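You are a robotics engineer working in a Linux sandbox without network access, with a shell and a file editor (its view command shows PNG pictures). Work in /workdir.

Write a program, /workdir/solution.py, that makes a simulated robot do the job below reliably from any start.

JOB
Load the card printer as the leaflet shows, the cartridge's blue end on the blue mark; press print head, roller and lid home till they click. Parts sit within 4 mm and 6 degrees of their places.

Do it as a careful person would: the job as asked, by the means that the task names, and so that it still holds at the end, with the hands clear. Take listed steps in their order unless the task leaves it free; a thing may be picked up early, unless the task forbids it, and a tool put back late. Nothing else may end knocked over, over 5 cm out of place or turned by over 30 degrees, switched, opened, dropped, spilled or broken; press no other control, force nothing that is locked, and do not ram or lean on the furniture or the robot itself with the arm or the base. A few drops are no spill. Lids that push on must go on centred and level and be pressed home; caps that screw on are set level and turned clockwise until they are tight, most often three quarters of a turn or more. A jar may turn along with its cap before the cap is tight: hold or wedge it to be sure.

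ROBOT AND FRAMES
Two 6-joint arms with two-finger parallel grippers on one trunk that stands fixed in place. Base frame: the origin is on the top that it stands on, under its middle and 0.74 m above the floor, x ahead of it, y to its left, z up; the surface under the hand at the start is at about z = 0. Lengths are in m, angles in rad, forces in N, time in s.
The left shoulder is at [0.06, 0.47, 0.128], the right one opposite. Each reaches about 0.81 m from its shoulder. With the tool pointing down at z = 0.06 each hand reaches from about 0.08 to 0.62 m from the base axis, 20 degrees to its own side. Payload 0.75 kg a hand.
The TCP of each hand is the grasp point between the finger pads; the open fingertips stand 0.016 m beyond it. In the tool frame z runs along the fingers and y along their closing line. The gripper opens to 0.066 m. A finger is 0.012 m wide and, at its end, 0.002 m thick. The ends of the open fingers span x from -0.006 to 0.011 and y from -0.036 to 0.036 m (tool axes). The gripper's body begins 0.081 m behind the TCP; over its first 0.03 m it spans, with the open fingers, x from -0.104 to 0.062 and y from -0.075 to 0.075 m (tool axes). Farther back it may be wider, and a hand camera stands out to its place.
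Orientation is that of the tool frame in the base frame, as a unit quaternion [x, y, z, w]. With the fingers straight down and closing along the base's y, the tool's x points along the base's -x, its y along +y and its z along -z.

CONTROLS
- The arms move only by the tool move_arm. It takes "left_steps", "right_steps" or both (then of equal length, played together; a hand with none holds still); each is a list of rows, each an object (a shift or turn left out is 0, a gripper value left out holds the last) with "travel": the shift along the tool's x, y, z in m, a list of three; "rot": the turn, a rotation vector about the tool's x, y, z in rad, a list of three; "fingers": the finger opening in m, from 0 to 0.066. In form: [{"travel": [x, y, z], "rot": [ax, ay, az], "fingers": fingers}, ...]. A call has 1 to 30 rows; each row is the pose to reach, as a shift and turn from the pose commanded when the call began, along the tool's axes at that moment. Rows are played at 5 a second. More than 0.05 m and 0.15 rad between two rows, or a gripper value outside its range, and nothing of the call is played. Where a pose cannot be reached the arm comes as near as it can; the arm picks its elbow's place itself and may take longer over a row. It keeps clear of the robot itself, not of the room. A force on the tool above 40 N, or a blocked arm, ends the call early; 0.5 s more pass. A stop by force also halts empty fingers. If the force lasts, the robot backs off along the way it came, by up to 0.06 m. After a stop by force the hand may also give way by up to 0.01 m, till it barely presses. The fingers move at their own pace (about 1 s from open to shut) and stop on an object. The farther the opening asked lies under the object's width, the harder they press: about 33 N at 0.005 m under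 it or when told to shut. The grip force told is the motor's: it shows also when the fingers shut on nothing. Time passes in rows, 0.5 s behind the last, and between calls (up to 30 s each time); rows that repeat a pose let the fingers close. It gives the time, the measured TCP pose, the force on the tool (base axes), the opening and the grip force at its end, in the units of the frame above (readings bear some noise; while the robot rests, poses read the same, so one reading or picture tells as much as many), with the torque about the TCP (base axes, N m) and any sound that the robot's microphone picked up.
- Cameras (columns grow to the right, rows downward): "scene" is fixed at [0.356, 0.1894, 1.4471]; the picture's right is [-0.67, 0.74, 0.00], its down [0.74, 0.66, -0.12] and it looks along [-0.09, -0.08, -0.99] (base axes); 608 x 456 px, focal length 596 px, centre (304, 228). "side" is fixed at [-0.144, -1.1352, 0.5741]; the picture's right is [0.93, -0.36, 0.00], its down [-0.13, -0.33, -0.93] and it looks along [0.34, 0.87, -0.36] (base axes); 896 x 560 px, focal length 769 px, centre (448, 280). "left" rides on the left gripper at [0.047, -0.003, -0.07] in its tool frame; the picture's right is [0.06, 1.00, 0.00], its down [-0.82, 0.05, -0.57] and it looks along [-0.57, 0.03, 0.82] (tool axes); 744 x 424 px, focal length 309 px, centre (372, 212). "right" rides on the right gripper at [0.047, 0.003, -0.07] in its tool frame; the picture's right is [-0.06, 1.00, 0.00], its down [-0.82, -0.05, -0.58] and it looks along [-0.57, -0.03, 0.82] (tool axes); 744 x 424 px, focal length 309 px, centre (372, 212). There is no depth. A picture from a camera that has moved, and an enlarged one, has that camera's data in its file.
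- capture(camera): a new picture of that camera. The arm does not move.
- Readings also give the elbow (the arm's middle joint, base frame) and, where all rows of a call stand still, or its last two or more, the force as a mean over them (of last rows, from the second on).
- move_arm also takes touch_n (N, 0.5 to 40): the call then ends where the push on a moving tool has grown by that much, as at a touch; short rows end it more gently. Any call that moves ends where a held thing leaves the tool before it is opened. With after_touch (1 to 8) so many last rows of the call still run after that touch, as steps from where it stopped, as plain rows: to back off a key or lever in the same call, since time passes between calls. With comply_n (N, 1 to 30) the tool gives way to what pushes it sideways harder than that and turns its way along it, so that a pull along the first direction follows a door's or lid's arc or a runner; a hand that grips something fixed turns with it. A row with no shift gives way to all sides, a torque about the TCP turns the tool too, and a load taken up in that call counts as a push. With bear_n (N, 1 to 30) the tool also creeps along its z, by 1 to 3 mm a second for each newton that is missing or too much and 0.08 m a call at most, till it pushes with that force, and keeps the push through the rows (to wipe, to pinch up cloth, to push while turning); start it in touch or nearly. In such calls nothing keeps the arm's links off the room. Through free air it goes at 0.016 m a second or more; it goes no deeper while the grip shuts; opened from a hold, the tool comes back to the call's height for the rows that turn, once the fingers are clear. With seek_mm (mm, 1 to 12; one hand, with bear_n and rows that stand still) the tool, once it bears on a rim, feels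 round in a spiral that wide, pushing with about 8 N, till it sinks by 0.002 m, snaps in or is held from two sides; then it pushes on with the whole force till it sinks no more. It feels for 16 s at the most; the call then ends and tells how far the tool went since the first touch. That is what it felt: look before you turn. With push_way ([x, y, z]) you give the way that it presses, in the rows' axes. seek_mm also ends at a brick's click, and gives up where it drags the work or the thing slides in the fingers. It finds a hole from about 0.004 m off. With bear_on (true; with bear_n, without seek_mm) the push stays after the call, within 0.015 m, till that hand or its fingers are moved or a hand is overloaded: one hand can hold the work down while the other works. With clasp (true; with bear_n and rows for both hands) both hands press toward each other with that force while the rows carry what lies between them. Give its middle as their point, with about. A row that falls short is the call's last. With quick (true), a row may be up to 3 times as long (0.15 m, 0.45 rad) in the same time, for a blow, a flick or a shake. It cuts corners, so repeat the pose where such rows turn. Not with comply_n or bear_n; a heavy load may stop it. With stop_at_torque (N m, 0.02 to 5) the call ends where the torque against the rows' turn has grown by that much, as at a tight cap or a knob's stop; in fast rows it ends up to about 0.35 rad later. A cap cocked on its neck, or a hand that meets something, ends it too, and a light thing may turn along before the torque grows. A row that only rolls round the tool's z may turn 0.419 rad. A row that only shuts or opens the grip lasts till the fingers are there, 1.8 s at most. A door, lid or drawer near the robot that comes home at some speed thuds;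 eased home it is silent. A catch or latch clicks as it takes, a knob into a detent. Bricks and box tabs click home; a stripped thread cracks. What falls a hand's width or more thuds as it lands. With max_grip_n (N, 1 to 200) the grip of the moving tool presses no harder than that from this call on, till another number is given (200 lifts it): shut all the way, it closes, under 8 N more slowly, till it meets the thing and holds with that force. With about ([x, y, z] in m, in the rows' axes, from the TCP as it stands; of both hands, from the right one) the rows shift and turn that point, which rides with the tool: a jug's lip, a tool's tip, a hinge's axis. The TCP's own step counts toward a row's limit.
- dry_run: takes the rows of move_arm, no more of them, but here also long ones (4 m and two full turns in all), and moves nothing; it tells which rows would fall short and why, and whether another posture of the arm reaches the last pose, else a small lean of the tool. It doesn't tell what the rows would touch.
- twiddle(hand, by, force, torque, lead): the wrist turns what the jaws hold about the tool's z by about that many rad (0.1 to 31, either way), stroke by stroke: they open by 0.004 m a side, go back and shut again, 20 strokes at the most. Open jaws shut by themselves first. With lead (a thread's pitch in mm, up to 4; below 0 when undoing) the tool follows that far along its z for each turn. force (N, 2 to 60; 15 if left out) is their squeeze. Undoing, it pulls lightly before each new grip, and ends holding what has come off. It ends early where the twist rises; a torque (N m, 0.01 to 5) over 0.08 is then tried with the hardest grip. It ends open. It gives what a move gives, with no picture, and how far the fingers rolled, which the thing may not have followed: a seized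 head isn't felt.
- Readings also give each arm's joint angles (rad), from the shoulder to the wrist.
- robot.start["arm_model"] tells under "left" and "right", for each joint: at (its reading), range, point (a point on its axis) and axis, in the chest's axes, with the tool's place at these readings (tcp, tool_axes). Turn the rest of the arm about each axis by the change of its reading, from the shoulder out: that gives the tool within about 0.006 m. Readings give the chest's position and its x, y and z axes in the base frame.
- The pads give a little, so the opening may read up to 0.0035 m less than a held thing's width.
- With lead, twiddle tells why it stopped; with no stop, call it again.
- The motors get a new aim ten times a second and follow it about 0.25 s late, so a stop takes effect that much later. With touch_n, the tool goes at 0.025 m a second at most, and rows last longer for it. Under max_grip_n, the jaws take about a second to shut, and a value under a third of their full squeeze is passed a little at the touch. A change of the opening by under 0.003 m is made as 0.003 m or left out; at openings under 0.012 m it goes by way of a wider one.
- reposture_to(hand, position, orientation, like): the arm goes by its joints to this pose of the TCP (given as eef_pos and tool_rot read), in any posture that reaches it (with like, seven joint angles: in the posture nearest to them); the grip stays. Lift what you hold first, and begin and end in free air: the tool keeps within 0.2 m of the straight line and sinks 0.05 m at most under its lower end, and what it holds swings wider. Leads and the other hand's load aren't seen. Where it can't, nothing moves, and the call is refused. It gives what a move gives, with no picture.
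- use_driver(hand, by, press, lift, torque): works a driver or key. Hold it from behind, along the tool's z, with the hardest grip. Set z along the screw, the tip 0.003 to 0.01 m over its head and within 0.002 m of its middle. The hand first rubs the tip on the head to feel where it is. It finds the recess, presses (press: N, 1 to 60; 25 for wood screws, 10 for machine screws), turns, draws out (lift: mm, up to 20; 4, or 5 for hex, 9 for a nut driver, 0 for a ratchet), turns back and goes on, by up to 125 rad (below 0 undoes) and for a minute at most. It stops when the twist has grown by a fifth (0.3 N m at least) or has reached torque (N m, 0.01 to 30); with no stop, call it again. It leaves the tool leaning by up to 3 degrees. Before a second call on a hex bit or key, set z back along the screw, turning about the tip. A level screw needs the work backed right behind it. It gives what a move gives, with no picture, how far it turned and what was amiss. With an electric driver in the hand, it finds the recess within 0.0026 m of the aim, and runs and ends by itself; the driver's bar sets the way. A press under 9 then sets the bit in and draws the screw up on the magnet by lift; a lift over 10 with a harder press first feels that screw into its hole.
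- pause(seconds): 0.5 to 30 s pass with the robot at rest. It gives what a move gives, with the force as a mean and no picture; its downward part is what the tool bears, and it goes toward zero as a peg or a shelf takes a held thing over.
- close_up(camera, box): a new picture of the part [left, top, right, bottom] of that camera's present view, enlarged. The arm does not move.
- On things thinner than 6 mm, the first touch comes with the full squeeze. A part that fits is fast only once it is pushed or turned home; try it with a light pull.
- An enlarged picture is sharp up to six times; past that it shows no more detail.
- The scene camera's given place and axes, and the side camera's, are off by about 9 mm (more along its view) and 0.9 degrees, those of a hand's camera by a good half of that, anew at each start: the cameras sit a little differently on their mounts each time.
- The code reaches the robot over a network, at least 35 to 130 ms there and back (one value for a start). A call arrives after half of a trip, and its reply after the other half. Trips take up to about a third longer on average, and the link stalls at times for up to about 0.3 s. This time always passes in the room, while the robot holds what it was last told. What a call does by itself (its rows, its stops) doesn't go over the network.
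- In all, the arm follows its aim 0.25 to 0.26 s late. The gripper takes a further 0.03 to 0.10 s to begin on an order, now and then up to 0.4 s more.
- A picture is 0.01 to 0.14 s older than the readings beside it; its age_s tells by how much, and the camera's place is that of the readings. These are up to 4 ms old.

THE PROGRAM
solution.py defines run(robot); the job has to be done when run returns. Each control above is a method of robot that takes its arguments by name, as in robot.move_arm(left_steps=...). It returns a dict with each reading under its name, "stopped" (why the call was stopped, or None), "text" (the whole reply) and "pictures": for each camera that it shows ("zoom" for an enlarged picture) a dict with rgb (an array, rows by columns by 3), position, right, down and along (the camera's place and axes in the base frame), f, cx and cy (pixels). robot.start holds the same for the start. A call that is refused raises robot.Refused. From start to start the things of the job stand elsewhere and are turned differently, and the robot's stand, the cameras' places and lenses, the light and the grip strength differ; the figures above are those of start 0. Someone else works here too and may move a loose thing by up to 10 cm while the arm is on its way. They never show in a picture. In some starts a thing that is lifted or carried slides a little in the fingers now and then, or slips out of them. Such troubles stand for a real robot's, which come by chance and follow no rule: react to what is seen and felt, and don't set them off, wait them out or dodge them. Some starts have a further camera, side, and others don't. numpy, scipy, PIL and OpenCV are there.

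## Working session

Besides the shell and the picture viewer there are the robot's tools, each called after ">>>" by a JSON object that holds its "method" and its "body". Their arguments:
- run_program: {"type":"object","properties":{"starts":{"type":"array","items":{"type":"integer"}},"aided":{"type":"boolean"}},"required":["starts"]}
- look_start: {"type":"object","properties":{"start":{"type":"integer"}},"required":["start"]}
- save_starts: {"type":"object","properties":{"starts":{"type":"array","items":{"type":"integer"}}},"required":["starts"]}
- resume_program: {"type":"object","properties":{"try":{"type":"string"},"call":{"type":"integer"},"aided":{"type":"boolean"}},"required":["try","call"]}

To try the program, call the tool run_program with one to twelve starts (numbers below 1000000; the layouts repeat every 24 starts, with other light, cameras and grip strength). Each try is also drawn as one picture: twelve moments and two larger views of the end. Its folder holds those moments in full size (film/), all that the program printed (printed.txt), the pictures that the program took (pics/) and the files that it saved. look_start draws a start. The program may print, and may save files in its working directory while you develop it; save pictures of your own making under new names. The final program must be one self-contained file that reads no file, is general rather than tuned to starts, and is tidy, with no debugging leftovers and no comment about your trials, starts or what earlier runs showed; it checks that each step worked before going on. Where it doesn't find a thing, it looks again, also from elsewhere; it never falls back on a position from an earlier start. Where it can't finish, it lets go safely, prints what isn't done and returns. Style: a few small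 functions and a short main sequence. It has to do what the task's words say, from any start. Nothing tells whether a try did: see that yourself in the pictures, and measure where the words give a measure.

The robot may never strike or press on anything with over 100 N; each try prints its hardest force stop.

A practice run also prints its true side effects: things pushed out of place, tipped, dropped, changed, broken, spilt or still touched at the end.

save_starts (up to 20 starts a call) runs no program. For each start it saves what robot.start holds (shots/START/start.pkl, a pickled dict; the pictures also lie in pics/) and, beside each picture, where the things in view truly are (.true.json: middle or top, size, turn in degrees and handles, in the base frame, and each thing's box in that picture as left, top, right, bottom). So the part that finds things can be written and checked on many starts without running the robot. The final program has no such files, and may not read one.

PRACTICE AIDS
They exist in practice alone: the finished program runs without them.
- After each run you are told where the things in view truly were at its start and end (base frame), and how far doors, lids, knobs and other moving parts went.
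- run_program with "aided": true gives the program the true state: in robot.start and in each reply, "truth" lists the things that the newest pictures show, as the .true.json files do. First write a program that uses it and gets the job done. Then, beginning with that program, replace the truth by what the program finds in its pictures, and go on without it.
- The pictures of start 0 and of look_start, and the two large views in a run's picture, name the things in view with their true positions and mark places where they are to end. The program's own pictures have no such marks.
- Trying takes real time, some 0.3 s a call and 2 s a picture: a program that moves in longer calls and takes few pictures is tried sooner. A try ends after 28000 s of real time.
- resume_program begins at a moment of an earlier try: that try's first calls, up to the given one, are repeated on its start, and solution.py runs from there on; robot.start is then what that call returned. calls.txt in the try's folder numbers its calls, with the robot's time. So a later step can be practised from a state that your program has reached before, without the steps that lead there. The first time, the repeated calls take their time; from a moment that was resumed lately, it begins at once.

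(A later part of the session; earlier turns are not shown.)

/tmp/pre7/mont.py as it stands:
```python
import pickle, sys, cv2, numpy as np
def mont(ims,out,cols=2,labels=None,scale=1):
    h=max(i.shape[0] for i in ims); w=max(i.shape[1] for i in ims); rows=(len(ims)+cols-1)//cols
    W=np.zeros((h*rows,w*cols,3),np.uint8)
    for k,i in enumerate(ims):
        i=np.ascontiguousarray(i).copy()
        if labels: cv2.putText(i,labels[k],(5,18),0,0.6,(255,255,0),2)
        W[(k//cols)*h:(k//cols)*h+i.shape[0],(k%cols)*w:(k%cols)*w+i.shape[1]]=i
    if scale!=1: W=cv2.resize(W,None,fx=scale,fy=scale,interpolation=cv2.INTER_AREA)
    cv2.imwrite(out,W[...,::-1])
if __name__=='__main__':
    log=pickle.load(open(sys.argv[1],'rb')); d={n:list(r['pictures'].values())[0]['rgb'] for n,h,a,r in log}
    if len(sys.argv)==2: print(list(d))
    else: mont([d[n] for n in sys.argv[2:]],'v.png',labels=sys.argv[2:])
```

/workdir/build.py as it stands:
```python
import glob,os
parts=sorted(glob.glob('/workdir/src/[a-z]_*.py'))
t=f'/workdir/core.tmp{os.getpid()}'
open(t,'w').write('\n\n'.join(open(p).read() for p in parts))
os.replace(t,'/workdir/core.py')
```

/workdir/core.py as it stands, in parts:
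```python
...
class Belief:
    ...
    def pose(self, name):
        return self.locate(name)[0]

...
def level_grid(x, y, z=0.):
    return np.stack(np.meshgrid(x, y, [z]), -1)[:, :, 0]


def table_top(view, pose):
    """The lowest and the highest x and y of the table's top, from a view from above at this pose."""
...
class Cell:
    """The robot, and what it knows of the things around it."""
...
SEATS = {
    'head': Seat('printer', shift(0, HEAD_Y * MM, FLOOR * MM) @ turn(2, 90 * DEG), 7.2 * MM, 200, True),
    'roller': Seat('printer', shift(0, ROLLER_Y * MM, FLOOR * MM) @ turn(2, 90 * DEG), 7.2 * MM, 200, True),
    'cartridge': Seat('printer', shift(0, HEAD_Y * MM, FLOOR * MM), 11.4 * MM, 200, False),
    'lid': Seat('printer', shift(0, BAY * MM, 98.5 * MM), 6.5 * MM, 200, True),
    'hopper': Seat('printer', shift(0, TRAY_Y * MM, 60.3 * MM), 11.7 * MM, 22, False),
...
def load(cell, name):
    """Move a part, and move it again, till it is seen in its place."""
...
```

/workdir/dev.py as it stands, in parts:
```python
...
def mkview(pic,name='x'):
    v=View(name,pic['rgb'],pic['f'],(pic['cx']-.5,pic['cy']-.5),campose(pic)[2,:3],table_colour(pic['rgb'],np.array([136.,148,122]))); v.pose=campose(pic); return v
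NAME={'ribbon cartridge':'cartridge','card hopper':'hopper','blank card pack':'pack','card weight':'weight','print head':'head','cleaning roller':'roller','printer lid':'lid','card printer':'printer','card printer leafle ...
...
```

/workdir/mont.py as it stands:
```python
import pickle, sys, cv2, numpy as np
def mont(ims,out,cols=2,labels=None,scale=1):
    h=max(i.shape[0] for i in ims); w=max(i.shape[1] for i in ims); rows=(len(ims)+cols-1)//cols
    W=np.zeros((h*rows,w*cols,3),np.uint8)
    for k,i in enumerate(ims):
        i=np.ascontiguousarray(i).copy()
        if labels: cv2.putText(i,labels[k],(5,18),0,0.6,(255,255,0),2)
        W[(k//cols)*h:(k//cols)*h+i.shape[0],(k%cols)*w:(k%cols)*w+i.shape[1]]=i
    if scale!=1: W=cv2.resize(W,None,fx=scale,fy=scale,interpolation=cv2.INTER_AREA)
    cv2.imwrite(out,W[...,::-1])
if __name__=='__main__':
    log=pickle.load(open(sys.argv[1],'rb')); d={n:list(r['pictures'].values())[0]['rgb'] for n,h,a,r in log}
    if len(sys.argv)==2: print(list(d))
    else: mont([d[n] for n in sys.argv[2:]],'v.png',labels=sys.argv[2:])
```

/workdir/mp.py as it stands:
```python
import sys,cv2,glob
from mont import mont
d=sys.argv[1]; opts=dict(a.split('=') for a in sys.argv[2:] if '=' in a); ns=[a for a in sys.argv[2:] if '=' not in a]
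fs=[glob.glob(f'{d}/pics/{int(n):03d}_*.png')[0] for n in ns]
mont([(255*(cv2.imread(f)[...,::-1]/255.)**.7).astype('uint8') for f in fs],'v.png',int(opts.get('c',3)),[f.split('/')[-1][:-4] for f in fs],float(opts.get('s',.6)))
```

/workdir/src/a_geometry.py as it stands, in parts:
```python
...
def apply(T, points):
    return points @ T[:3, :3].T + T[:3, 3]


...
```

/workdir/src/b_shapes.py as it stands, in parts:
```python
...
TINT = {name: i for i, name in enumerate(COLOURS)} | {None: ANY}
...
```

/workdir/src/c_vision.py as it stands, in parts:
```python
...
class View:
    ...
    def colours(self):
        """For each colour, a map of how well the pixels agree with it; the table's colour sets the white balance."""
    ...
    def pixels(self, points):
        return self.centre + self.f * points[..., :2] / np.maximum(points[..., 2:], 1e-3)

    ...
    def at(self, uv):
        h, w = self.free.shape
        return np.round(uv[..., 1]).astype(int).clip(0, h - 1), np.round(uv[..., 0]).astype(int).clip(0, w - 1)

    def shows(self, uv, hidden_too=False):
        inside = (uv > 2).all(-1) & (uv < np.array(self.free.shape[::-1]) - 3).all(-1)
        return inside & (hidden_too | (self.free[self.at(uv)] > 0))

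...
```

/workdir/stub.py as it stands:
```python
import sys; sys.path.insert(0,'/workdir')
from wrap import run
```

```bash
cd /workdir; cat dev.py; cat src/c_vision.py src/d_belief.py
```

```text
import pickle, json, time, os, sys
os.system('python3 /workdir/build.py')
sys.path.insert(0,'/workdir')
from core import *
from mont import mont
np.set_printoptions(precision=2,suppress=True,linewidth=200)
U=np.r_[[1e3]*3,[1/DEG]*3]
def table_colour(rgb, fallback):
    r, g, b = pixels = rgb[::3, ::3].reshape(-1, 3).T.astype(float)
    green = (g > .98 * r) & (g < 1.3 * r) & (g > 1.1 * b) & (g < 1.4 * b) & (g > 70) & (g < 245)
    return np.median(pixels[:, green], axis=1) if green.mean() > 0.06 else fallback
def rd(r,h):
    T=shift(*r[h+'_eef_pos']); T[:3,:3]=Rotation.from_quat(r[h+'_tool_rot']).as_matrix(); return T
def campose(pic):
    T=shift(*pic['position']); u,_,vt=np.linalg.svd(np.array([pic['right'],pic['down'],pic['along']]).T); T[:3,:3]=u@vt; return T
def mkview(pic,name='x'):
    v=View(name,pic['rgb'],pic['f'],(pic['cx']-.5,pic['cy']-.5),campose(pic)[2,:3],table_colour(pic['rgb'],np.array([136.,148,122]))); v.pose=campose(pic); return v
NAME={'ribbon cartridge':'cartridge','card hopper':'hopper','blank card pack':'pack','card weight':'weight','print head':'head','cleaning roller':'roller','printer lid':'lid','card printer':'printer','card printer leaflet':'leaflet'}
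def truth(things):
    out={}
    for t in things:
        n=NAME[t['name']]; y=t['yaw']*DEG
        out[n]=shift(*t['centre'])@(turn(2,y)@turn(1,np.pi/2) if t['tilt']>45 else turn(2,y+(0 if n in('head','roller') else np.pi/2)))@shift(z=-t['size'][2]/2)
    return out
def draw(name,v,M,im=None,z=1,col=(255,0,255),others=()):
    if im is None: im=cv2.resize((255*(v.rgb/255.)**.7*(.6+.4*v.free[...,None])).astype(np.uint8),None,fx=z,fy=z,interpolation=cv2.INTER_CUBIC)
    P,uv,n,w=seen_edges(SHAPES[name] if isinstance(name,str) else name,v,M,others)
    for p in (uv+.5)*z-.5: cv2.circle(im,tuple(int(x) for x in p*16),14,col,-1,cv2.LINE_AA,4)
    return im
# ---------------------------------------------------------------- finding things in pictures

class View:
    """One picture of the named camera, made ready for matching. `free` marks what nothing hides."""

    def __init__(self, camera, rgb, f, centre, up, table, free=None):
        self.camera, self.rgb, self.f, self.centre, self.up, self.table = camera, rgb, f, np.array(centre), up, table
        self.free = np.ones(rgb.shape[:2], np.uint8) if free is None else free
        self.smooth = cv2.GaussianBlur(rgb.astype(np.float32), (0, 0), 0.7)
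        self.tone, self.smaller = np.sqrt(self.smooth / 255 + 0.02), {}

    def colours(self):
        """For each colour, a map of how well the pixels agree with it; the table's colour sets the white balance."""
        smooth, table = self.smooth, self.table
        gains = np.array([0.87, 1, 0.89]) * table[1] / table
        glare = (smooth.max(2) > 232) & (smooth.min(2) > np.clip(1.2 * table[2], 195, 235))
        r, g, b = np.log(np.where(glare[..., None], 255, smooth * gains) + 10).transpose(2, 0, 1)
        cues = (r - g, g - b, (r + g + b) / 3 - np.log(0.92 * table[1] + 10))
        colours = np.ones((BEHIND + 1,) + g.shape, np.float32)
        for layer, bounds in zip(colours, COLOURS.values()):
            for cue, (low, high), soft in zip(cues, bounds, (0.07, 0.07, 0.25)):
                layer *= np.clip(0.7 + np.minimum(cue - low, high - cue) / soft, 0, 1)
        return colours

    def afresh(self, table):
        """This view without its large maps, which are made again for that table colour when they are needed."""
        return View(self.camera, self.rgb, self.f, self.centre, self.up, table, self.free)

    def grid(self, step):
        h, w = self.free.shape
        return np.mgrid[step // 2:w:step, step // 2:h:step].T.astype(float)

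    def ground(self, uv, pose):
        """Where the rays through these pixels meet the table's plane, if the camera is at that pose."""
        rays = self.rays(uv) @ pose[:3, :3].T
        return pose[:3, 3] - rays * pose[2, 3] / rays[:, 2:].clip(None, -0.01)

    def pixels(self, points):
        return self.centre + self.f * points[..., :2] / np.maximum(points[..., 2:], 1e-3)

    def rays(self, uv):
        return np.concatenate([(uv - self.centre) / self.f, np.ones_like(uv[..., :1])], -1)

    def at(self, uv):
        h, w = self.free.shape
        return np.round(uv[..., 1]).astype(int).clip(0, h - 1), np.round(uv[..., 0]).astype(int).clip(0, w - 1)

    def shows(self, uv, hidden_too=False):
        inside = (uv > 2).all(-1) & (uv < np.array(self.free.shape[::-1]) - 3).all(-1)
        return inside & (hidden_too | (self.free[self.at(uv)] > 0))

    def blank(self, points, grow=3):
        """Mark the outline of these points (camera frame) as hidden."""
        ahead, behind = points[points[:, 2] > 0.005], points[points[:, 2] <= 0.005]
        if len(ahead) == 0:
            return
        cuts = [a + (b - a) * (a[2] - 0.005) / (a[2] - b[2]) for a in ahead for b in behind]
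        hull = cv2.convexHull(self.pixels(np.array([*ahead, *cuts])).clip(-30000, 30000).astype(np.int32))
        cv2.fillConvexPoly(self.free, hull, 0)
        cv2.polylines(self.free, [hull], True, 0, 2 * grow)

    def shrunk(self, k):
        """This view at 1/k of its size, with a map of edges for each of eight directions."""
        if k not in self.smaller:
            h, w = np.array(self.free.shape) // k
            rgb, free = (cv2.resize(a[:h * k, :w * k], (w, h), interpolation=cv2.INTER_AREA)
                         for a in (self.rgb, self.free))
            small = View(self.camera, rgb, self.f / k, (self.centre + 0.5) / k - 0.5, self.up, self.table, free)
            gx, gy = cv2.Sobel(small.tone, -1, 1, 0) / 4, cv2.Sobel(small.tone, -1, 0, 1) / 4
            slopes = [norm(gx * np.cos(a) + gy * np.sin(a), axis=2) for a in np.arange(8) * np.pi / 8]
            clear = [(slopes[i] - slopes[i - 4] - 0.01).clip(0).astype(np.float32) for i in range(8)]
            small.edges = [cv2.GaussianBlur(cv2.dilate(g / (g + 0.04), np.ones((3, 3))), (0, 0), 0.8) for g in clear]
            self.smaller[k] = small
        return self.smaller[k]


def seen_edges(shape, view, M, others=(), whole=False):
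    """The shape's edge points that show at pose M (camera frame): points, pixels, normals, weights."""
    eye = inv(M)[:3, 3]
    points, sharp, along, weight = shape.outline(eye)
    ahead = apply(M, points)
    uv = view.pixels(ahead)
    k = np.flatnonzero((weight > 0) & (ahead[:, 2] > 0.02) & (whole | view.shows(uv)))
    k = k[shape.cast(eye, sharp[k], -0.25 * MM)[0] > 1]
    for other, B in others:
        k = k[other.cast(inv(B)[:3, 3], apply(inv(B), ahead[k]), MM)[0] > 1]
    step = unit(view.pixels(apply(M, points[k] + along[k] * MM)) - uv[k])
    return points[k], uv[k], step[:, ::-1] * [-1, 1], weight[k]


def shown(shape, view, M, others):
    """The share of a shape's edges that the view should show if it is at M."""
    if not view.shows(view.pixels(apply(M, shape.edges[::5, :3])), True).any():
        return 0.
    return seen_edges(shape, view, M, others)[3].sum() / (seen_edges(shape, view, M, (), True)[3].sum() + 1)


def tints_at(shape, view, M, uv, grow=0.):
    """The colours due at these pixels; a steep white face takes on the colour of what is around it."""
    _, tints, axes = shape.cast(inv(M)[:3, 3], apply(inv(M), view.rays(uv)), grow)
    return np.where((tints == TINT['white']) & (abs(view.up @ M[:3, :3])[axes] < 0.4), ANY, tints)


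def edge_candidates(shape, view, M, uv, normal, reach):
    """Across each edge point: the offsets (pixels) of the likeliest edges in the picture, and how likely they are."""
    steps = np.arange(-reach - 2, reach + 3)
    line = uv[:, None] + steps[:, None] * normal[:, None]
    beside = normal[:, None, ::-1] * [2, -2]
    tone = sum(cv2.remap(view.tone, (line + k * beside).astype(np.float32), None, cv2.INTER_LINEAR,
                         borderMode=cv2.BORDER_REPLICATE) for k in (-1, 0, 1)) / 3
    slope = norm(tone[:, 2:] - tone[:, :-2], axis=2)
    before, here, after = slope[:, :-2], slope[:, 1:-1], slope[:, 2:]
    peak = (here >= before) & (here > after)
    offsets = steps[2:-2] + peak * 0.5 * (after - before) / np.maximum(2 * here - before - after, 1e-6)
    a, b = (tints_at(shape, view, M, uv + k * normal)[:, None] for k in (-2, 2))
    rows, columns = view.at(line)
    like_a, like_b = view.colours[a, rows, columns], view.colours[b, rows, columns]
    side_a = np.where((a >= ANY) & (b < ANY), 1 - 0.8 * like_b[:, :-4], like_a[:, :-4])
    side_b = np.where((b >= ANY) & (a < ANY), 1 - 0.8 * like_a[:, 4:], like_b[:, 4:])
    likely = peak * ((here - 0.012) / (here + 0.03)).clip(0) * (0.35 + 0.65 * side_a) * (0.35 + 0.65 * side_b)
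    best = np.argsort(-likely, axis=1)[:, :5]
    return np.take_along_axis(offsets, best, 1), np.take_along_axis(likely, best, 1), np.where(a == b, 0.5, 1)[:, 0]


def fit(shape, view, M, prior, doubt, others, reaches):
    """Lay the shape's edges on the picture's, from pose M (camera frame); `doubt` is the covariance of the prior pose.

    Gives the pose, a score and the information that the picture holds on the pose.
    """
    stiff, random = inv(doubt), np.random.default_rng(0)
    for reach in reaches:
        points, uv, normal, weight = seen_edges(shape, view, M, others)
        if len(points) < 12:
            return M, 0., 0 * stiff
        offsets, likely, worth = edge_candidates(shape, view, M, uv, normal, reach)
        weight = weight * worth
        ahead = apply(M, points)
        push = np.c_[normal, -(normal * ahead[:, :2]).sum(1) / ahead[:, 2]] * view.f / ahead[:, 2:] @ M[:3, :3]
        J, away = np.c_[push, np.cross(points, push)], untwist(inv(prior) @ M)
        weight *= min(1, 60 / weight.sum())
        spread = np.linalg.cholesky(inv(J.T @ J / len(J) * 6 / (0.45 * reach) ** 2 + stiff))
        x = random.normal(size=(40 if reach > 3 else 1, 6)) @ spread.T
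        x[0] = 0
        for blur in np.r_[np.geomspace(max(0.25 * reach, 0.8), 0.8, 7), 0.8]:
            match = likely * np.exp(-0.5 * ((offsets - (x @ J.T)[..., None]) / blur) ** 2)
            share = weight[:, None] * match / (match.sum(2, keepdims=True) + 0.15) / blur ** 2
            H = (J.T * share.sum(2)[:, None]) @ J + stiff
            x = np.linalg.solve(H, ((share * offsets).sum(2) @ J - stiff @ away)[..., None])[..., 0]
        best = np.argmax(0.5 * np.log(match.sum(2) + 0.15) @ weight - 0.5 * ((x + away) @ stiff * (x + away)).sum(1))
        M = M @ twist(x[best])
    return M, match[best].max(1) @ weight / weight.sum(), H[best] - stiff


def apparent_size(shape, view, M):
    return min(norm(np.diff(shape.bounds(), axis=0)) * view.f / norm(apply(M, shape.bounds().mean(0))), 500)


def slide(shape, view, M, radius, others=(), behind='table'):
    """Slide the shape's picture at pose M by up to `radius` (m at its distance): the best score and pixel shift."""
    k = max(1, int(apparent_size(shape, view, M) / 70))
    small = view.shrunk(k)
    r = int(min(radius * small.f / max(apply(M, shape.bounds().mean(0))[2], 0.05), 60)) + 1
    _, uv, normal, weight = seen_edges(shape, small, M, others, True)
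    near = np.flatnonzero((uv > -r).all(1) & (uv < np.array(small.free.shape[::-1]) + r).all(1))
    uv, normal, weight = (a[near[::1 + len(near) // 300]] for a in (uv, normal, weight))
    if len(uv) < 12:
        return -1., np.zeros(2)
    spots = np.vstack([uv + s * normal for s in (-2.5, 2.5)] + [uv[::2] + s * normal[::2] for s in (-7, 7)])
    tints = tints_at(shape, small, M, spots)
    tints[tints == BEHIND] = TINT[behind]
    bins = np.round(np.arctan2(normal[:, 1], normal[:, 0]) / np.pi * 8).astype(int) % 8
    layers = [(small.edges[b], uv[bins == b], weight[bins == b] / weight.sum(), 0.3) for b in set(bins)]
    groups = set(tints) - {ANY}
    layers += [(small.colours[t], spots[tints == t], np.full((tints == t).sum(), 1 / (tints == t).sum() / len(groups)),
                0.5 if t == TINT[behind] else 0.25) for t in groups]
    low = np.floor(spots.min(0)).astype(int) - r - 1
    extent = tuple(int(v) for v in np.ceil(spots.max(0)).astype(int) + r + 2 - low)
    window = np.float32([[1, 0, -low[0]], [0, 1, -low[1]]])
    free = cv2.warpAffine(small.free, window, extent) > 0
    total = 0
    for layer, where, share, unseen in layers:
        layer = np.where(free, cv2.warpAffine(layer, window, extent), np.float32(unseen))
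        for (u, v), s in zip(np.round(where).astype(int) - low - r, share.astype(np.float32)):
            total = total + s * layer[v:v + 2 * r + 1, u:u + 2 * r + 1]
    v, u = np.unravel_index(total.argmax(), total.shape)
    return total[v, u] / 2, k * np.array([u - r, v - r], float)


def nudged(shape, view, M, doubt, by):
    """The likeliest pose whose picture lies `by` pixels from that of pose M."""
    middle = shape.bounds().mean(0)
    goal = view.pixels(apply(M, middle)) + by
    for _ in range(2):
        here = view.pixels(apply(M, middle))
        J = np.array([view.pixels(apply(M @ twist(x), middle)) - here for x in np.eye(6) * 1e-5]).T * 1e5
        M = M @ twist(doubt @ J.T @ np.linalg.solve(J @ doubt @ J.T + np.eye(2), goal - here))
    return M


def guesses_around(shape, M, doubt):
    """Poses near M, so spread that one of them looks like the true one but for a shift across the picture."""
    middle, steps = shift(*shape.bounds().mean(0)), np.zeros((4, 6))
    doubt, ahead = adjoint(inv(middle)) @ doubt @ adjoint(inv(middle)).T, (M @ middle)[:3, 3]
    steps[0, :3], steps[1:, 3:] = ahead @ M[:3, :3] / (0.08 * ahead @ ahead), np.eye(3) / (6 * DEG)
    variances, axes = np.linalg.eigh(steps @ doubt @ steps.T)
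    grid = itertools.product(*(np.arange(-n, n + 1) for n in (1.5 * np.sqrt(variances)).astype(int)))
    return [M @ middle @ twist(doubt @ steps.T @ axes @ (k / variances)) @ inv(middle)
            for k in grid if np.square(k) @ (1 / variances) < 2.3]


def overlap(shape, view, M, seen, tints=range(BEHIND)):
    """A function that tells how well the shape's faces of these colours, at a pose near M, cover the map `seen`."""
    outline = view.pixels(apply(M, shape.edges[:, :3])).clip(0, view.free.shape[::-1])
    step = apparent_size(shape, view, M) / 90
    uv = np.mgrid[tuple(slice(a - 40, b + 40, step) for a, b in zip(outline.min(0), outline.max(0)))].T
    uv = (uv + np.random.default_rng(0).uniform(0, step, uv.shape)).reshape(-1, 2)
    uv = uv[view.shows(uv)]
    seen = seen[view.at(uv)]

    def share(M):
        due = np.isin(tints_at(shape, view, M, uv, -0.4 * MM), tints)
        return seen @ due / (np.maximum(seen, due).sum() + 20)
    return share


def search(shape, view, guesses, doubt, others=(), behind='table', bonus=lambda M: 0):
    """The best match near any of the guessed poses (camera frame): its score, pose and information."""
    lever = adjoint(shift(*-shape.bounds().mean(0)))[:3]
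    radius = 2 * np.sqrt(np.linalg.eigvalsh(lever @ doubt @ lever.T)[-1])
    slid = [(*slide(shape, view, M, radius, others, behind), M) for M in guesses]
    found = []
    for _, by, M in sorted(slid, key=lambda item: -item[0] - bonus(item[2]))[:3 + len(slid) // 40]:
        reach = int(np.clip(apparent_size(shape, view, M) / 18, 4, 14))
        start = nudged(shape, view, M, doubt, by)
        M, edges, information = fit(shape, view, start, M, doubt, others, (reach, reach, 4, 3))
        found.append((0.5 * edges + 0.5 * slide(shape, view, M, 0, others, behind)[0], M, information))
    return max(found, key=lambda item: item[0] + bonus(item[1]))
# ---------------------------------------------------------------- where everything is

class Belief:
    """A Kalman filter over a tree of frames: the things, the cameras, and the errors of the arms' readings."""

    SLACK, BLUR = spreads(0.7, 0.15), spreads(0.4, 0.2)

    def __init__(self):
        self.parent, self.local, self.slot, self.readings, self.offsets = {}, {}, {}, {}, {}
        self.P = np.zeros((0, 0))

    def put(self, name, parent, local, sigma):
        """Set a frame anew in its parent; `sigma` holds its doubt in the parent's axes."""
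        if name not in self.slot:
            self.slot[name], self.P = slice(len(self.P), len(self.P) + 6), np.pad(self.P, (0, 6))
        k, axes = self.slot[name], np.kron(np.eye(2), local[:3, :3])
        self.parent[name], self.local[name] = parent, local
        self.P[k], self.P[:, k] = 0, 0
        self.P[k, k] = axes.T @ np.diag(np.square(sigma)) @ axes

    def loosen(self, name, sigma, pivot=EYE):
        """Allow for a frame having moved by about `sigma`, in the axes of a pivot that is given in its own."""
        self.P[self.slot[name], self.slot[name]] += adjoint(pivot) * np.square(sigma) @ adjoint(pivot).T

    def add_arm(self, hand, q, camera):
        self.put(hand + ' base', None, EYE, spreads((5, 4, 2), 0.2))
        self.put(hand + ' joints', None, EYE, [0.018, 0.008, 0.01, 0.045, 0.025, 0.035])
        self.put(hand, hand + ' base', EYE, self.SLACK)
        self.put(hand + ' camera', hand, inv(tool_pose(SIDE[hand], q)) @ camera, np.zeros(6))
        self.loosen(hand + ' camera', spreads((3.5, 3.5, 7), 0.5))
        self.readings[hand], self.offsets[hand] = q, np.zeros(6)

    def read(self, hand, q):
        """Take new joint readings; what was known of the hand's slack fades with the way gone."""
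        kept, k = np.exp(-norm(q - self.readings[hand]) / 0.6), self.slot[hand]
        self.readings[hand], self.local[hand] = q, twist(kept * untwist(self.local[hand]))
        self.P[k] *= kept
        self.P[:, k] *= kept
        self.P[k, k] += np.diag((1 - kept ** 2) * self.SLACK ** 2)

    def angles(self, hand):
        return self.readings[hand] + self.offsets[hand]

    def locate(self, name):
        """A frame's pose in the base frame, and how the errors shift and turn it there."""
        if name is None:
            return EYE, np.zeros((6, len(self.P)))
        T, G = self.locate(self.parent[name])
        if name in SIDE:
            q = self.angles(name)
            G[:, self.slot[name + ' joints']] = adjoint(T) @ jacobian(SIDE[name], q)
            T = T @ tool_pose(SIDE[name], q)
        T = T @ self.local[name]
        G[:, self.slot[name]] = adjoint(T)
        return T, G

    def pose(self, name):
        return self.locate(name)[0]

    def relate(self, name, frame):
        """A frame's pose in another, and how the errors move it there, in its own axes."""
        (T, G), (C, F) = self.locate(name), self.locate(frame)
        return inv(C) @ T, adjoint(inv(T)) @ (G - F)

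    def expect(self, name, frame):
        M, J = self.relate(name, frame)
        return M, J @ self.P @ J.T

    def learn(self, name, camera, M, information, blur=1, limit=30):
        """Take in a pose that a camera saw, unless it is too unlikely."""
        expected, J = self.relate(name, camera)
        news = untwist(inv(expected) @ M)
        blur = np.diag((blur * self.BLUR) ** 2 + (0.05 * np.repeat([norm(news[:3]), norm(news[3:])], 3)) ** 2)
        W = information @ inv(np.eye(6) + (blur + J @ self.P @ J.T) @ information)
        self.surprise = news @ W @ news
        if self.surprise > limit:
            return False
        gain = self.P @ J.T @ W
        self.P = self.P - gain @ J @ self.P
        self.P, change = (self.P + self.P.T) / 2, gain @ news
        for frame, k in self.slot.items():
            self.local[frame] = self.local[frame] @ twist(change[k])
        for hand in SIDE:
            self.offsets[hand] = self.offsets[hand] + change[self.slot[hand + ' joints']]
        return True

    def posture(self, hand, T):
        """The joint readings at which the tool is truly at T."""
        T = inv(self.local[hand + ' base']) @ T @ inv(self.local[hand])
        return joint_angles(SIDE[hand], T) - self.offsets[hand]

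    def tool(self, hand, q):
        return self.local[hand + ' base'] @ tool_pose(SIDE[hand], q + self.offsets[hand]) @ self.local[hand]
```

```bash
cd /workdir; cat > w1.py <<'E'
from dev import *
import glob
ims=[]
for S in range(24):
    st=pickle.load(open(f'shots/{S}/start.pkl','rb')); v=mkview(st['pictures']['scene'])
    tr={}
    for f in glob.glob(f'shots/{S}/pics/*.true.json'):
        j=json.load(open(f)); j=j['things'] if isinstance(j,dict) else j
        for t in j: tr[NAME.get(t['name'],t['name'])]=t
    x,y=np.arange(-.2,.9,.002),np.arange(-.75,.75,.004)
    uv=v.pixels(apply(inv(v.pose),level_grid(x,y)))
    im=v.rgb[v.at(uv)]*v.shows(uv)[...,None]
    tab=v.colours[TINT['table']][v.at(uv)]*v.shows(uv)
    p,l=tr['printer']['centre'],tr['leaflet']['centre']
    print(S,p[:2],l[:2],round(l[0]-p[0],3),tr['leaflet']['yaw'],table_top(v,v.pose).ravel().round(3), {k:tuple(np.round(t['centre'][:2],2)) for k,t in tr.items() if k in SEATS and t['centre'][0]>p[0]+.17})
    im=np.vstack([im[::2],(255*tab[::2,:,None]*[1,1,1])]).astype('uint8').copy()
    c=int((p[0]+.39+.2)/.002); im[::8,c]=255,0,0
    ims.append(im[:,275:])
mont(ims,'v.png',8,[str(i) for i in range(24)],.75)
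E
OMP_NUM_THREADS=1 python3 w1.py
```

```text
0 [0.305, -0.015] [0.564, 0.009] 0.259 -86.0 [-0.2  -0.75  0.72  0.75] {'roller': (np.float64(0.56), np.float64(0.34))}
1 [0.355, -0.065] [0.605, -0.036] 0.25 -87.0 [-0.05 -0.65  0.72  0.65] {}
2 [0.355, -0.015] [0.612, -0.014] 0.257 -92.0 [-0.06 -0.65  0.72  0.59] {'weight': (np.float64(0.62), np.float64(0.31))}
3 [0.355, 0.035] [0.634, 0.04] 0.279 -90.0 [-0.04 -0.57  0.72  0.66] {'cartridge': (np.float64(0.56), np.float64(0.34)), 'roller': (np.float64(0.6), np.float64(0.46))}
4 [0.305, -0.065] [0.545, -0.087] 0.24 -89.0 [-0.08 -0.64  0.72  0.59] {'cartridge': (np.float64(0.54), np.float64(0.22))}
5 [0.355, -0.065] [0.564, 0.069] 0.209 -94.0 [-0.06 -0.66  0.72  0.55] {}
6 [0.355, -0.065] [0.569, -0.119] 0.214 -91.0 [-0.05 -0.66  0.72  0.56] {}Traceback (most recent call last):
  File "/workdir/w1.py", line 14, in <module>
    p,l=tr['printer']['centre'],tr['leaflet']['centre']
                                ~~^^^^^^^^^^^
KeyError: 'leaflet'
```

View /workdir/v.png

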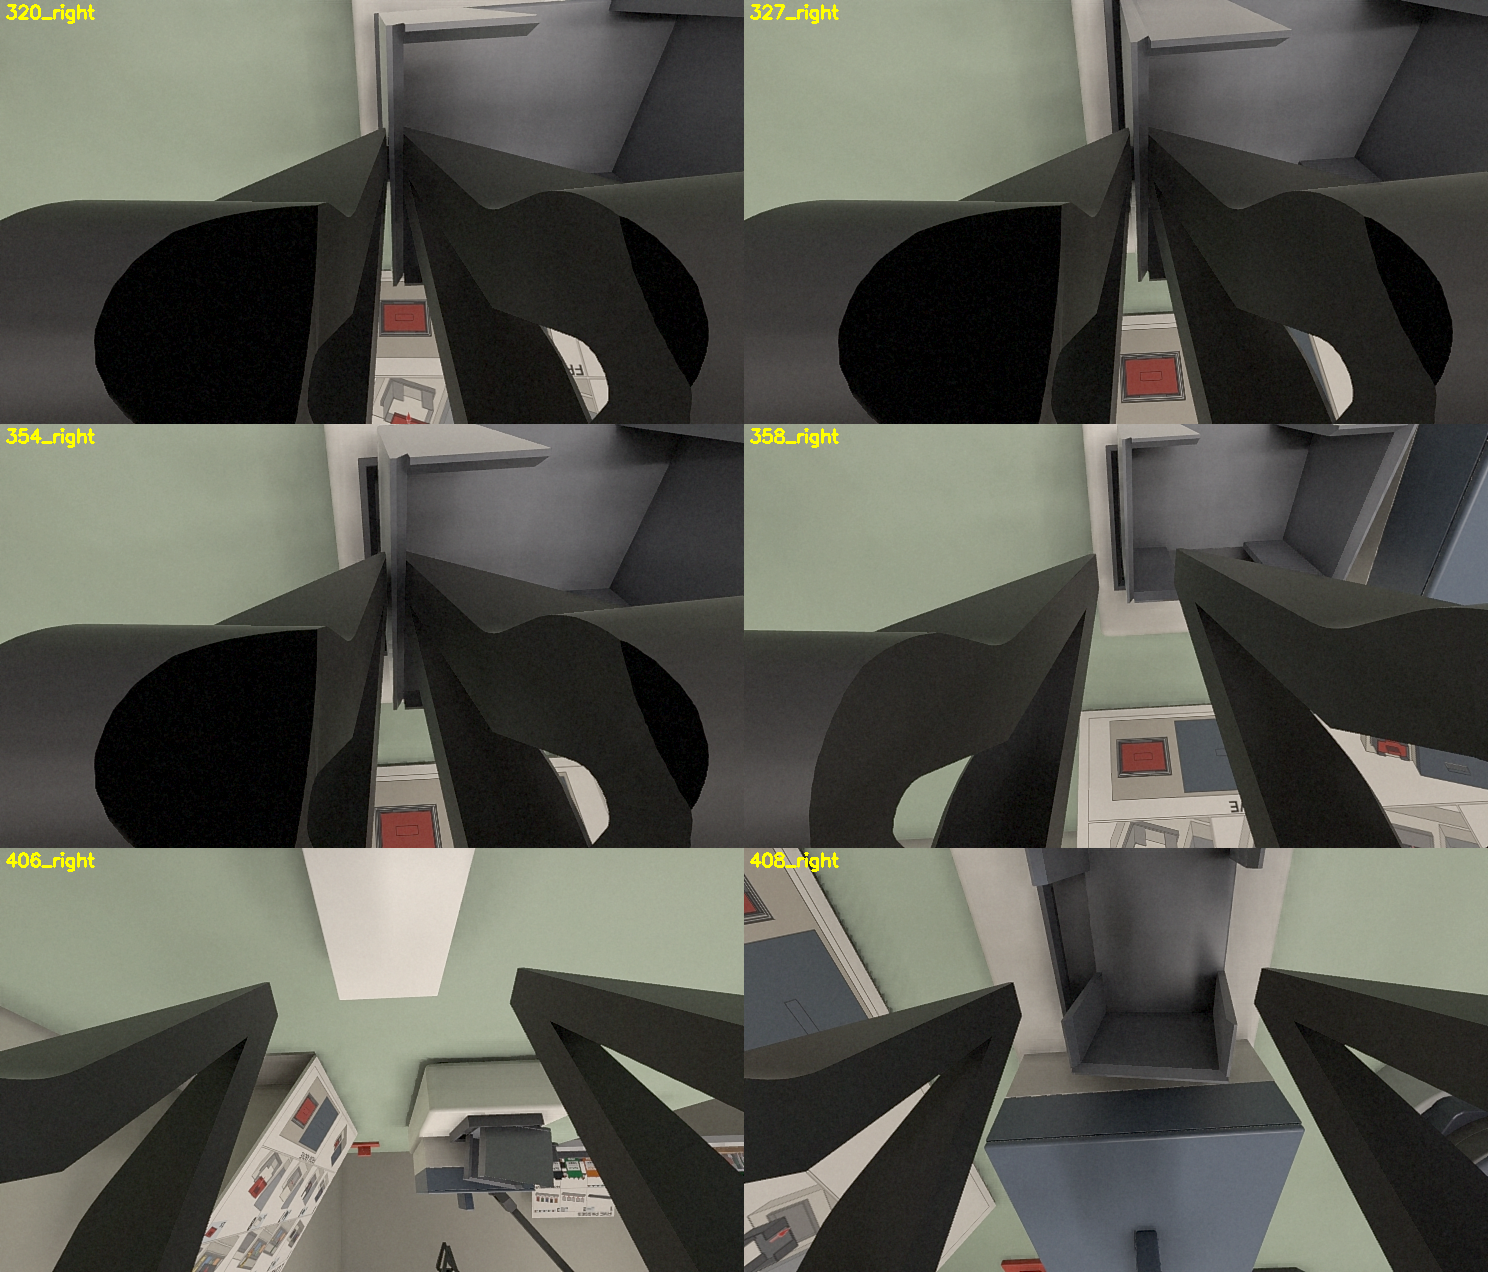

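```bash
cd /workdir; cat > w1.py <<'E'
from dev import *
import glob
class Fake:
    def __init__(s,st): s.start=st
    def capture(s,camera): return s.start
ims=[]
for S in range(24):
    st=pickle.load(open(f'shots/{S}/start.pkl','rb')); c=Cell(Fake(st)); v=c.overview; v.pose=c.belief.pose('scene camera')
    tr={}
    for f in glob.glob(f'shots/{S}/pics/*.true.json'):
        j=json.load(open(f)); j=j['things'] if isinstance(j,dict) else j
        for t in j: tr[NAME.get(t['name'],t['name'])]=t
    x,y=np.arange(-.2,.9,.002),np.arange(-.75,.75,.004)
    uv=v.pixels(apply(inv(v.pose),level_grid(x,y)))
    im=v.rgb[v.at(uv)]*v.shows(uv)[...,None]
    tab=v.colours[TINT['table']][v.at(uv)]*v.shows(uv)
    p,l=tr['printer']['centre'],tr.get('leaflet',{}).get('centre',[0,0])
    print(S,p[:2],l[:2],round(l[0]-p[0],3),table_top(v,v.pose).ravel().round(3), {k:[round(a,2) for a in t['centre'][:2]] for k,t in tr.items() if k in SEATS and t['centre'][0]>p[0]+.17})
    im=np.vstack([im[::2],(255*tab[::2,:,None]*[1,1,1])]).astype('uint8').copy()
    c=int((p[0]+.39+.2)/.002); im[::8,c]=255,0,0
    ims.append(im[:,325:])
mont(ims,'v.png',8,[str(i) for i in range(24)],.85)
E
OMP_NUM_THREADS=1 python3 w1.py
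```

```text
0 [0.305, -0.015] [0.564, 0.009] 0.259 [-0.12 -0.58  0.72  0.64] {'roller': [0.56, 0.34]}
1 [0.355, -0.065] [0.605, -0.036] 0.25 [-0.05 -0.65  0.72  0.65] {}
2 [0.355, -0.015] [0.612, -0.014] 0.257 [-0.06 -0.65  0.72  0.66] {'weight': [0.61, 0.31]}
3 [0.355, 0.035] [0.634, 0.04] 0.279 [-0.04 -0.57  0.72  0.66] {'cartridge': [0.56, 0.34], 'roller': [0.6, 0.46]}
4 [0.305, -0.065] [0.545, -0.087] 0.24 [-0.08 -0.63  0.72  0.59] {'cartridge': [0.54, 0.22]}
5 [0.355, -0.065] [0.564, 0.069] 0.209 [-0.06 -0.65  0.72  0.55] {}
6 [0.355, -0.065] [0.569, -0.119] 0.214 [-0.05 -0.66  0.72  0.56] {}
7 [0.355, 0.035] [0, 0] -0.355 [-0.04 -0.67  0.72  0.65] {}
8 [0.355, -0.065] [0.625, -0.045] 0.27 [-0.05 -0.71  0.72  0.52] {}
9 [0.355, -0.015] [0.606, 0.015] 0.251 [-0.04 -0.68  0.72  0.56] {}
10 [0.355, 0.035] [0.611, 0.031] 0.256 [-0.04 -0.61  0.72  0.59] {'head': [0.53, 0.32]}
11 [0.355, -0.065] [0.621, -0.068] 0.266 [-0.06 -0.69  0.72  0.54] {'head': [0.6, 0.34], 'lid': [0.54, -0.42]}
12 [0.355, -0.015] [0.613, -0.037] 0.258 [-0.05 -0.61  0.72  0.61] {'weight': [0.57, 0.33]}
13 [0.305, -0.015] [0.56, 0.006] 0.255 [-0.08 -0.63  0.72  0.61] {}
14 [0.355, -0.065] [0.619, -0.027] 0.264 [-0.06 -0.73  0.72  0.52] {'lid': [0.59, -0.42]}
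15 [0.355, -0.065] [0.631, -0.064] 0.276 [-0.06 -0.68  0.72  0.54] {'lid': [0.54, -0.42]}
16 [0.355, -0.065] [0.634, -0.06] 0.279 [-0.04 -0.67  0.72  0.59] {}
17 [0.355, 0.035] [0.634, 0.04] 0.279 [-0.02 -0.57  0.72  0.66] {'weight': [0.58, 0.37], 'lid': [0.56, -0.3]}
18 [0.355, -0.065] [0.601, -0.037] 0.246 [-0.06 -0.63  0.72  0.58] {}
19 [0.355, 0.035] [0.634, 0.04] 0.279 [-0.04 -0.57  0.72  0.64] {}
20 [0.355, 0.035] [0.634, 0.04] 0.279 [-0.06 -0.59  0.72  0.63] {'cartridge': [0.58, 0.39]}
21 [0.255, -0.065] [0.534, -0.06] 0.279 [-0.14 -0.67  0.72  0.55] {'weight': [0.44, 0.33]}
22 [0.355, -0.065] [0.629, -0.046] 0.274 [-0.05 -0.75  0.72  0.75] {'weight': [0.55, 0.28]}
23 [0.255, -0.065] [0.534, -0.06] 0.279 [-0.14 -0.67  0.72  0.55] {'lid': [0.47, -0.43]}
```

View /workdir/v.png

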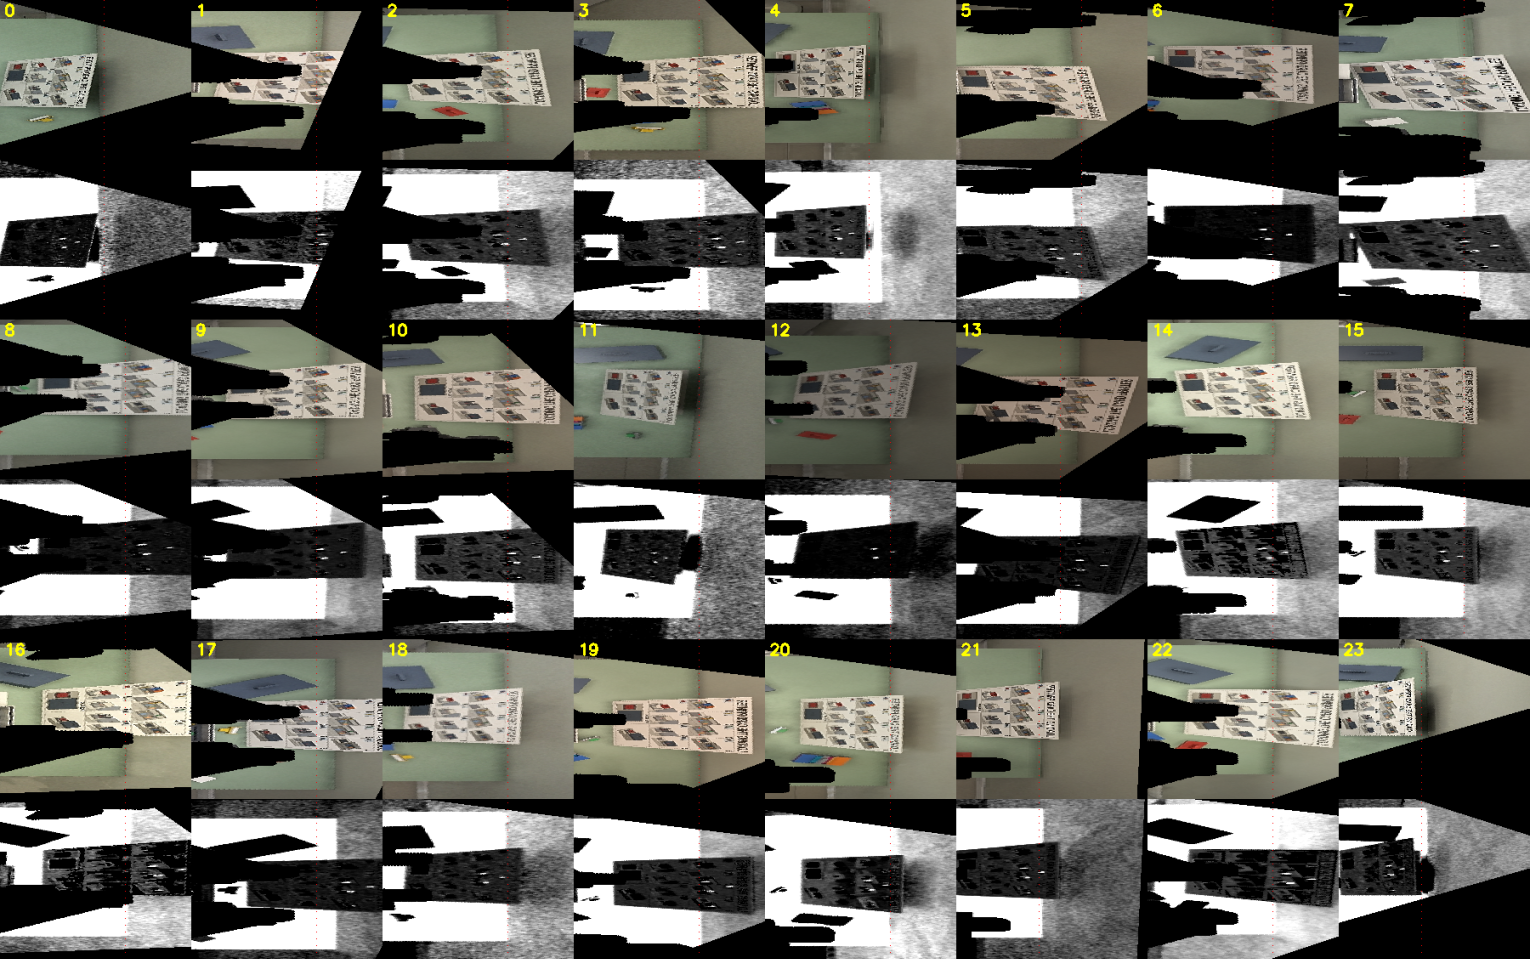

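```bash
cd /workdir; echo '{"cap":2400,"held":1}' > inject.json; cp stub.py solution.py
```

```text
(no output)
```

>>> {"method": "run_program", "body": {"starts": [21,45,69,93], "aided": true}}

```text
start 21: the program ran to its end; ended at 916 s after 374 calls; force stops 0; side effects: none; picture: runs/030_start21/film.png
truly, at the start (base frame, m): ribbon cartridge middle [0.347, 0.213, 0.031], turned 149.0 degrees; card hopper middle [0.182, -0.342, 0.028], turned 156.0 degrees; blank card pack middle [0.223, 0.348, 0.015], turned -46.0 degrees; card weight middle [0.437, 0.334, 0.017], turned 1.0 degrees; print head middle [0.116, 0.178, 0.012], turned 107.0 degrees; cleaning roller middle [0.024, 0.249, 0.01], turned -23.0 degrees; printer lid middle [0.36, -0.392, 0.028], turned -93.0 degrees; card printer middle [0.255, -0.065, 0.053], turned -90.0 degrees; card printer leaflet middle [0.534, -0.06, 0.133], turned -90.0 degrees
truly, at the end (base frame, m): ribbon cartridge middle [0.255, 0.02, 0.091], turned -90.0 degrees; card hopper middle [0.255, -0.175, 0.088], turned 90.0 degrees; blank card pack middle [0.254, -0.176, 0.079], turned -90.0 degrees; card weight middle [0.254, -0.175, 0.111], turned -89.0 degrees; print head middle [0.255, 0.02, 0.075], turned -90.0 degrees; cleaning roller middle [0.255, -0.068, 0.082], turned 90.0 degrees; printer lid middle [0.255, 0.0, 0.126], turned 90.0 degrees

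start 45: the program ran to its end; ended at 939 s after 412 calls; force stops 0; side effects: none; picture: runs/030_start45/film.png
truly, at the start (base frame, m): ribbon cartridge middle [0.347, 0.213, 0.031], turned 149.0 degrees; card hopper middle [0.182, -0.342, 0.028], turned 156.0 degrees; blank card pack middle [0.223, 0.348, 0.015], turned -46.0 degrees; card weight middle [0.437, 0.334, 0.017], turned 1.0 degrees; print head middle [0.116, 0.178, 0.012], turned 107.0 degrees; cleaning roller middle [0.024, 0.249, 0.01], turned -23.0 degrees; printer lid middle [0.36, -0.392, 0.028], turned -93.0 degrees; card printer middle [0.255, -0.065, 0.053], turned -90.0 degrees; card printer leaflet middle [0.534, -0.06, 0.133], turned -90.0 degrees
truly, at the end (base frame, m): ribbon cartridge middle [0.255, 0.02, 0.091], turned -90.0 degrees; card hopper middle [0.255, -0.176, 0.088], turned 90.0 degrees; blank card pack middle [0.254, -0.176, 0.079], turned 89.0 degrees; card weight middle [0.253, -0.178, 0.111], turned -90.0 degrees; print head middle [0.255, 0.02, 0.075], turned -90.0 degrees; cleaning roller middle [0.255, -0.068, 0.082], turned 90.0 degrees; printer lid middle [0.255, 0.0, 0.126], turned -90.0 degrees

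start 69: the program ran to its end; ended at 1548 s after 523 calls; force stops 0; side effects: none; picture: runs/030_start69/film.png
truly, at the start (base frame, m): ribbon cartridge middle [0.347, 0.213, 0.031], turned 149.0 degrees; card hopper middle [0.182, -0.342, 0.028], turned 156.0 degrees; blank card pack middle [0.223, 0.348, 0.015], turned -46.0 degrees; card weight middle [0.437, 0.334, 0.017], turned 1.0 degrees; print head middle [0.116, 0.178, 0.012], turned 107.0 degrees; cleaning roller middle [0.024, 0.249, 0.01], turned -23.0 degrees; printer lid middle [0.36, -0.392, 0.028], turned -93.0 degrees; card printer middle [0.255, -0.065, 0.053], turned -90.0 degrees; card printer leaflet middle [0.534, -0.06, 0.133], turned -90.0 degrees
truly, at the end (base frame, m): ribbon cartridge middle [0.255, 0.02, 0.091], turned -90.0 degrees; card hopper middle [0.255, -0.176, 0.088], turned 90.0 degrees; blank card pack middle [0.256, -0.176, 0.079], turned 90.0 degrees; card weight middle [0.257, -0.178, 0.111], turned -90.0 degrees; print head middle [0.255, 0.02, 0.075], turned -90.0 degrees; cleaning roller middle [0.255, -0.068, 0.082], turned -90.0 degrees; printer lid middle [0.255, 0.0, 0.126], turned 90.0 degrees

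start 93: the program ran to its end; ended at 1107 s after 427 calls; force stops 0; side effects: none; picture: runs/030_start93/film.png
truly, at the start (base frame, m): ribbon cartridge middle [0.347, 0.213, 0.031], turned 149.0 degrees; card hopper middle [0.181, -0.342, 0.028], turned 156.0 degrees; blank card pack middle [0.223, 0.348, 0.015], turned -46.0 degrees; card weight middle [0.437, 0.334, 0.017], turned 1.0 degrees; print head middle [0.116, 0.178, 0.012], turned 107.0 degrees; cleaning roller middle [0.024, 0.249, 0.01], turned -23.0 degrees; printer lid middle [0.36, -0.392, 0.028], turned -93.0 degrees; card printer middle [0.255, -0.065, 0.053], turned -90.0 degrees; card printer leaflet middle [0.534, -0.06, 0.133], turned -90.0 degrees
truly, at the end (base frame, m): ribbon cartridge middle [0.255, 0.02, 0.091], turned -90.0 degrees; card hopper middle [0.255, -0.177, 0.088], turned 90.0 degrees; blank card pack middle [0.256, -0.177, 0.079], turned 90.0 degrees; card weight middle [0.257, -0.178, 0.111], turned -90.0 degrees; print head middle [0.255, 0.02, 0.075], turned -90.0 degrees; cleaning roller middle [0.255, -0.068, 0.082], turned 90.0 degrees; printer lid middle [0.255, 0.0, 0.126], turned 90.0 degrees
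```

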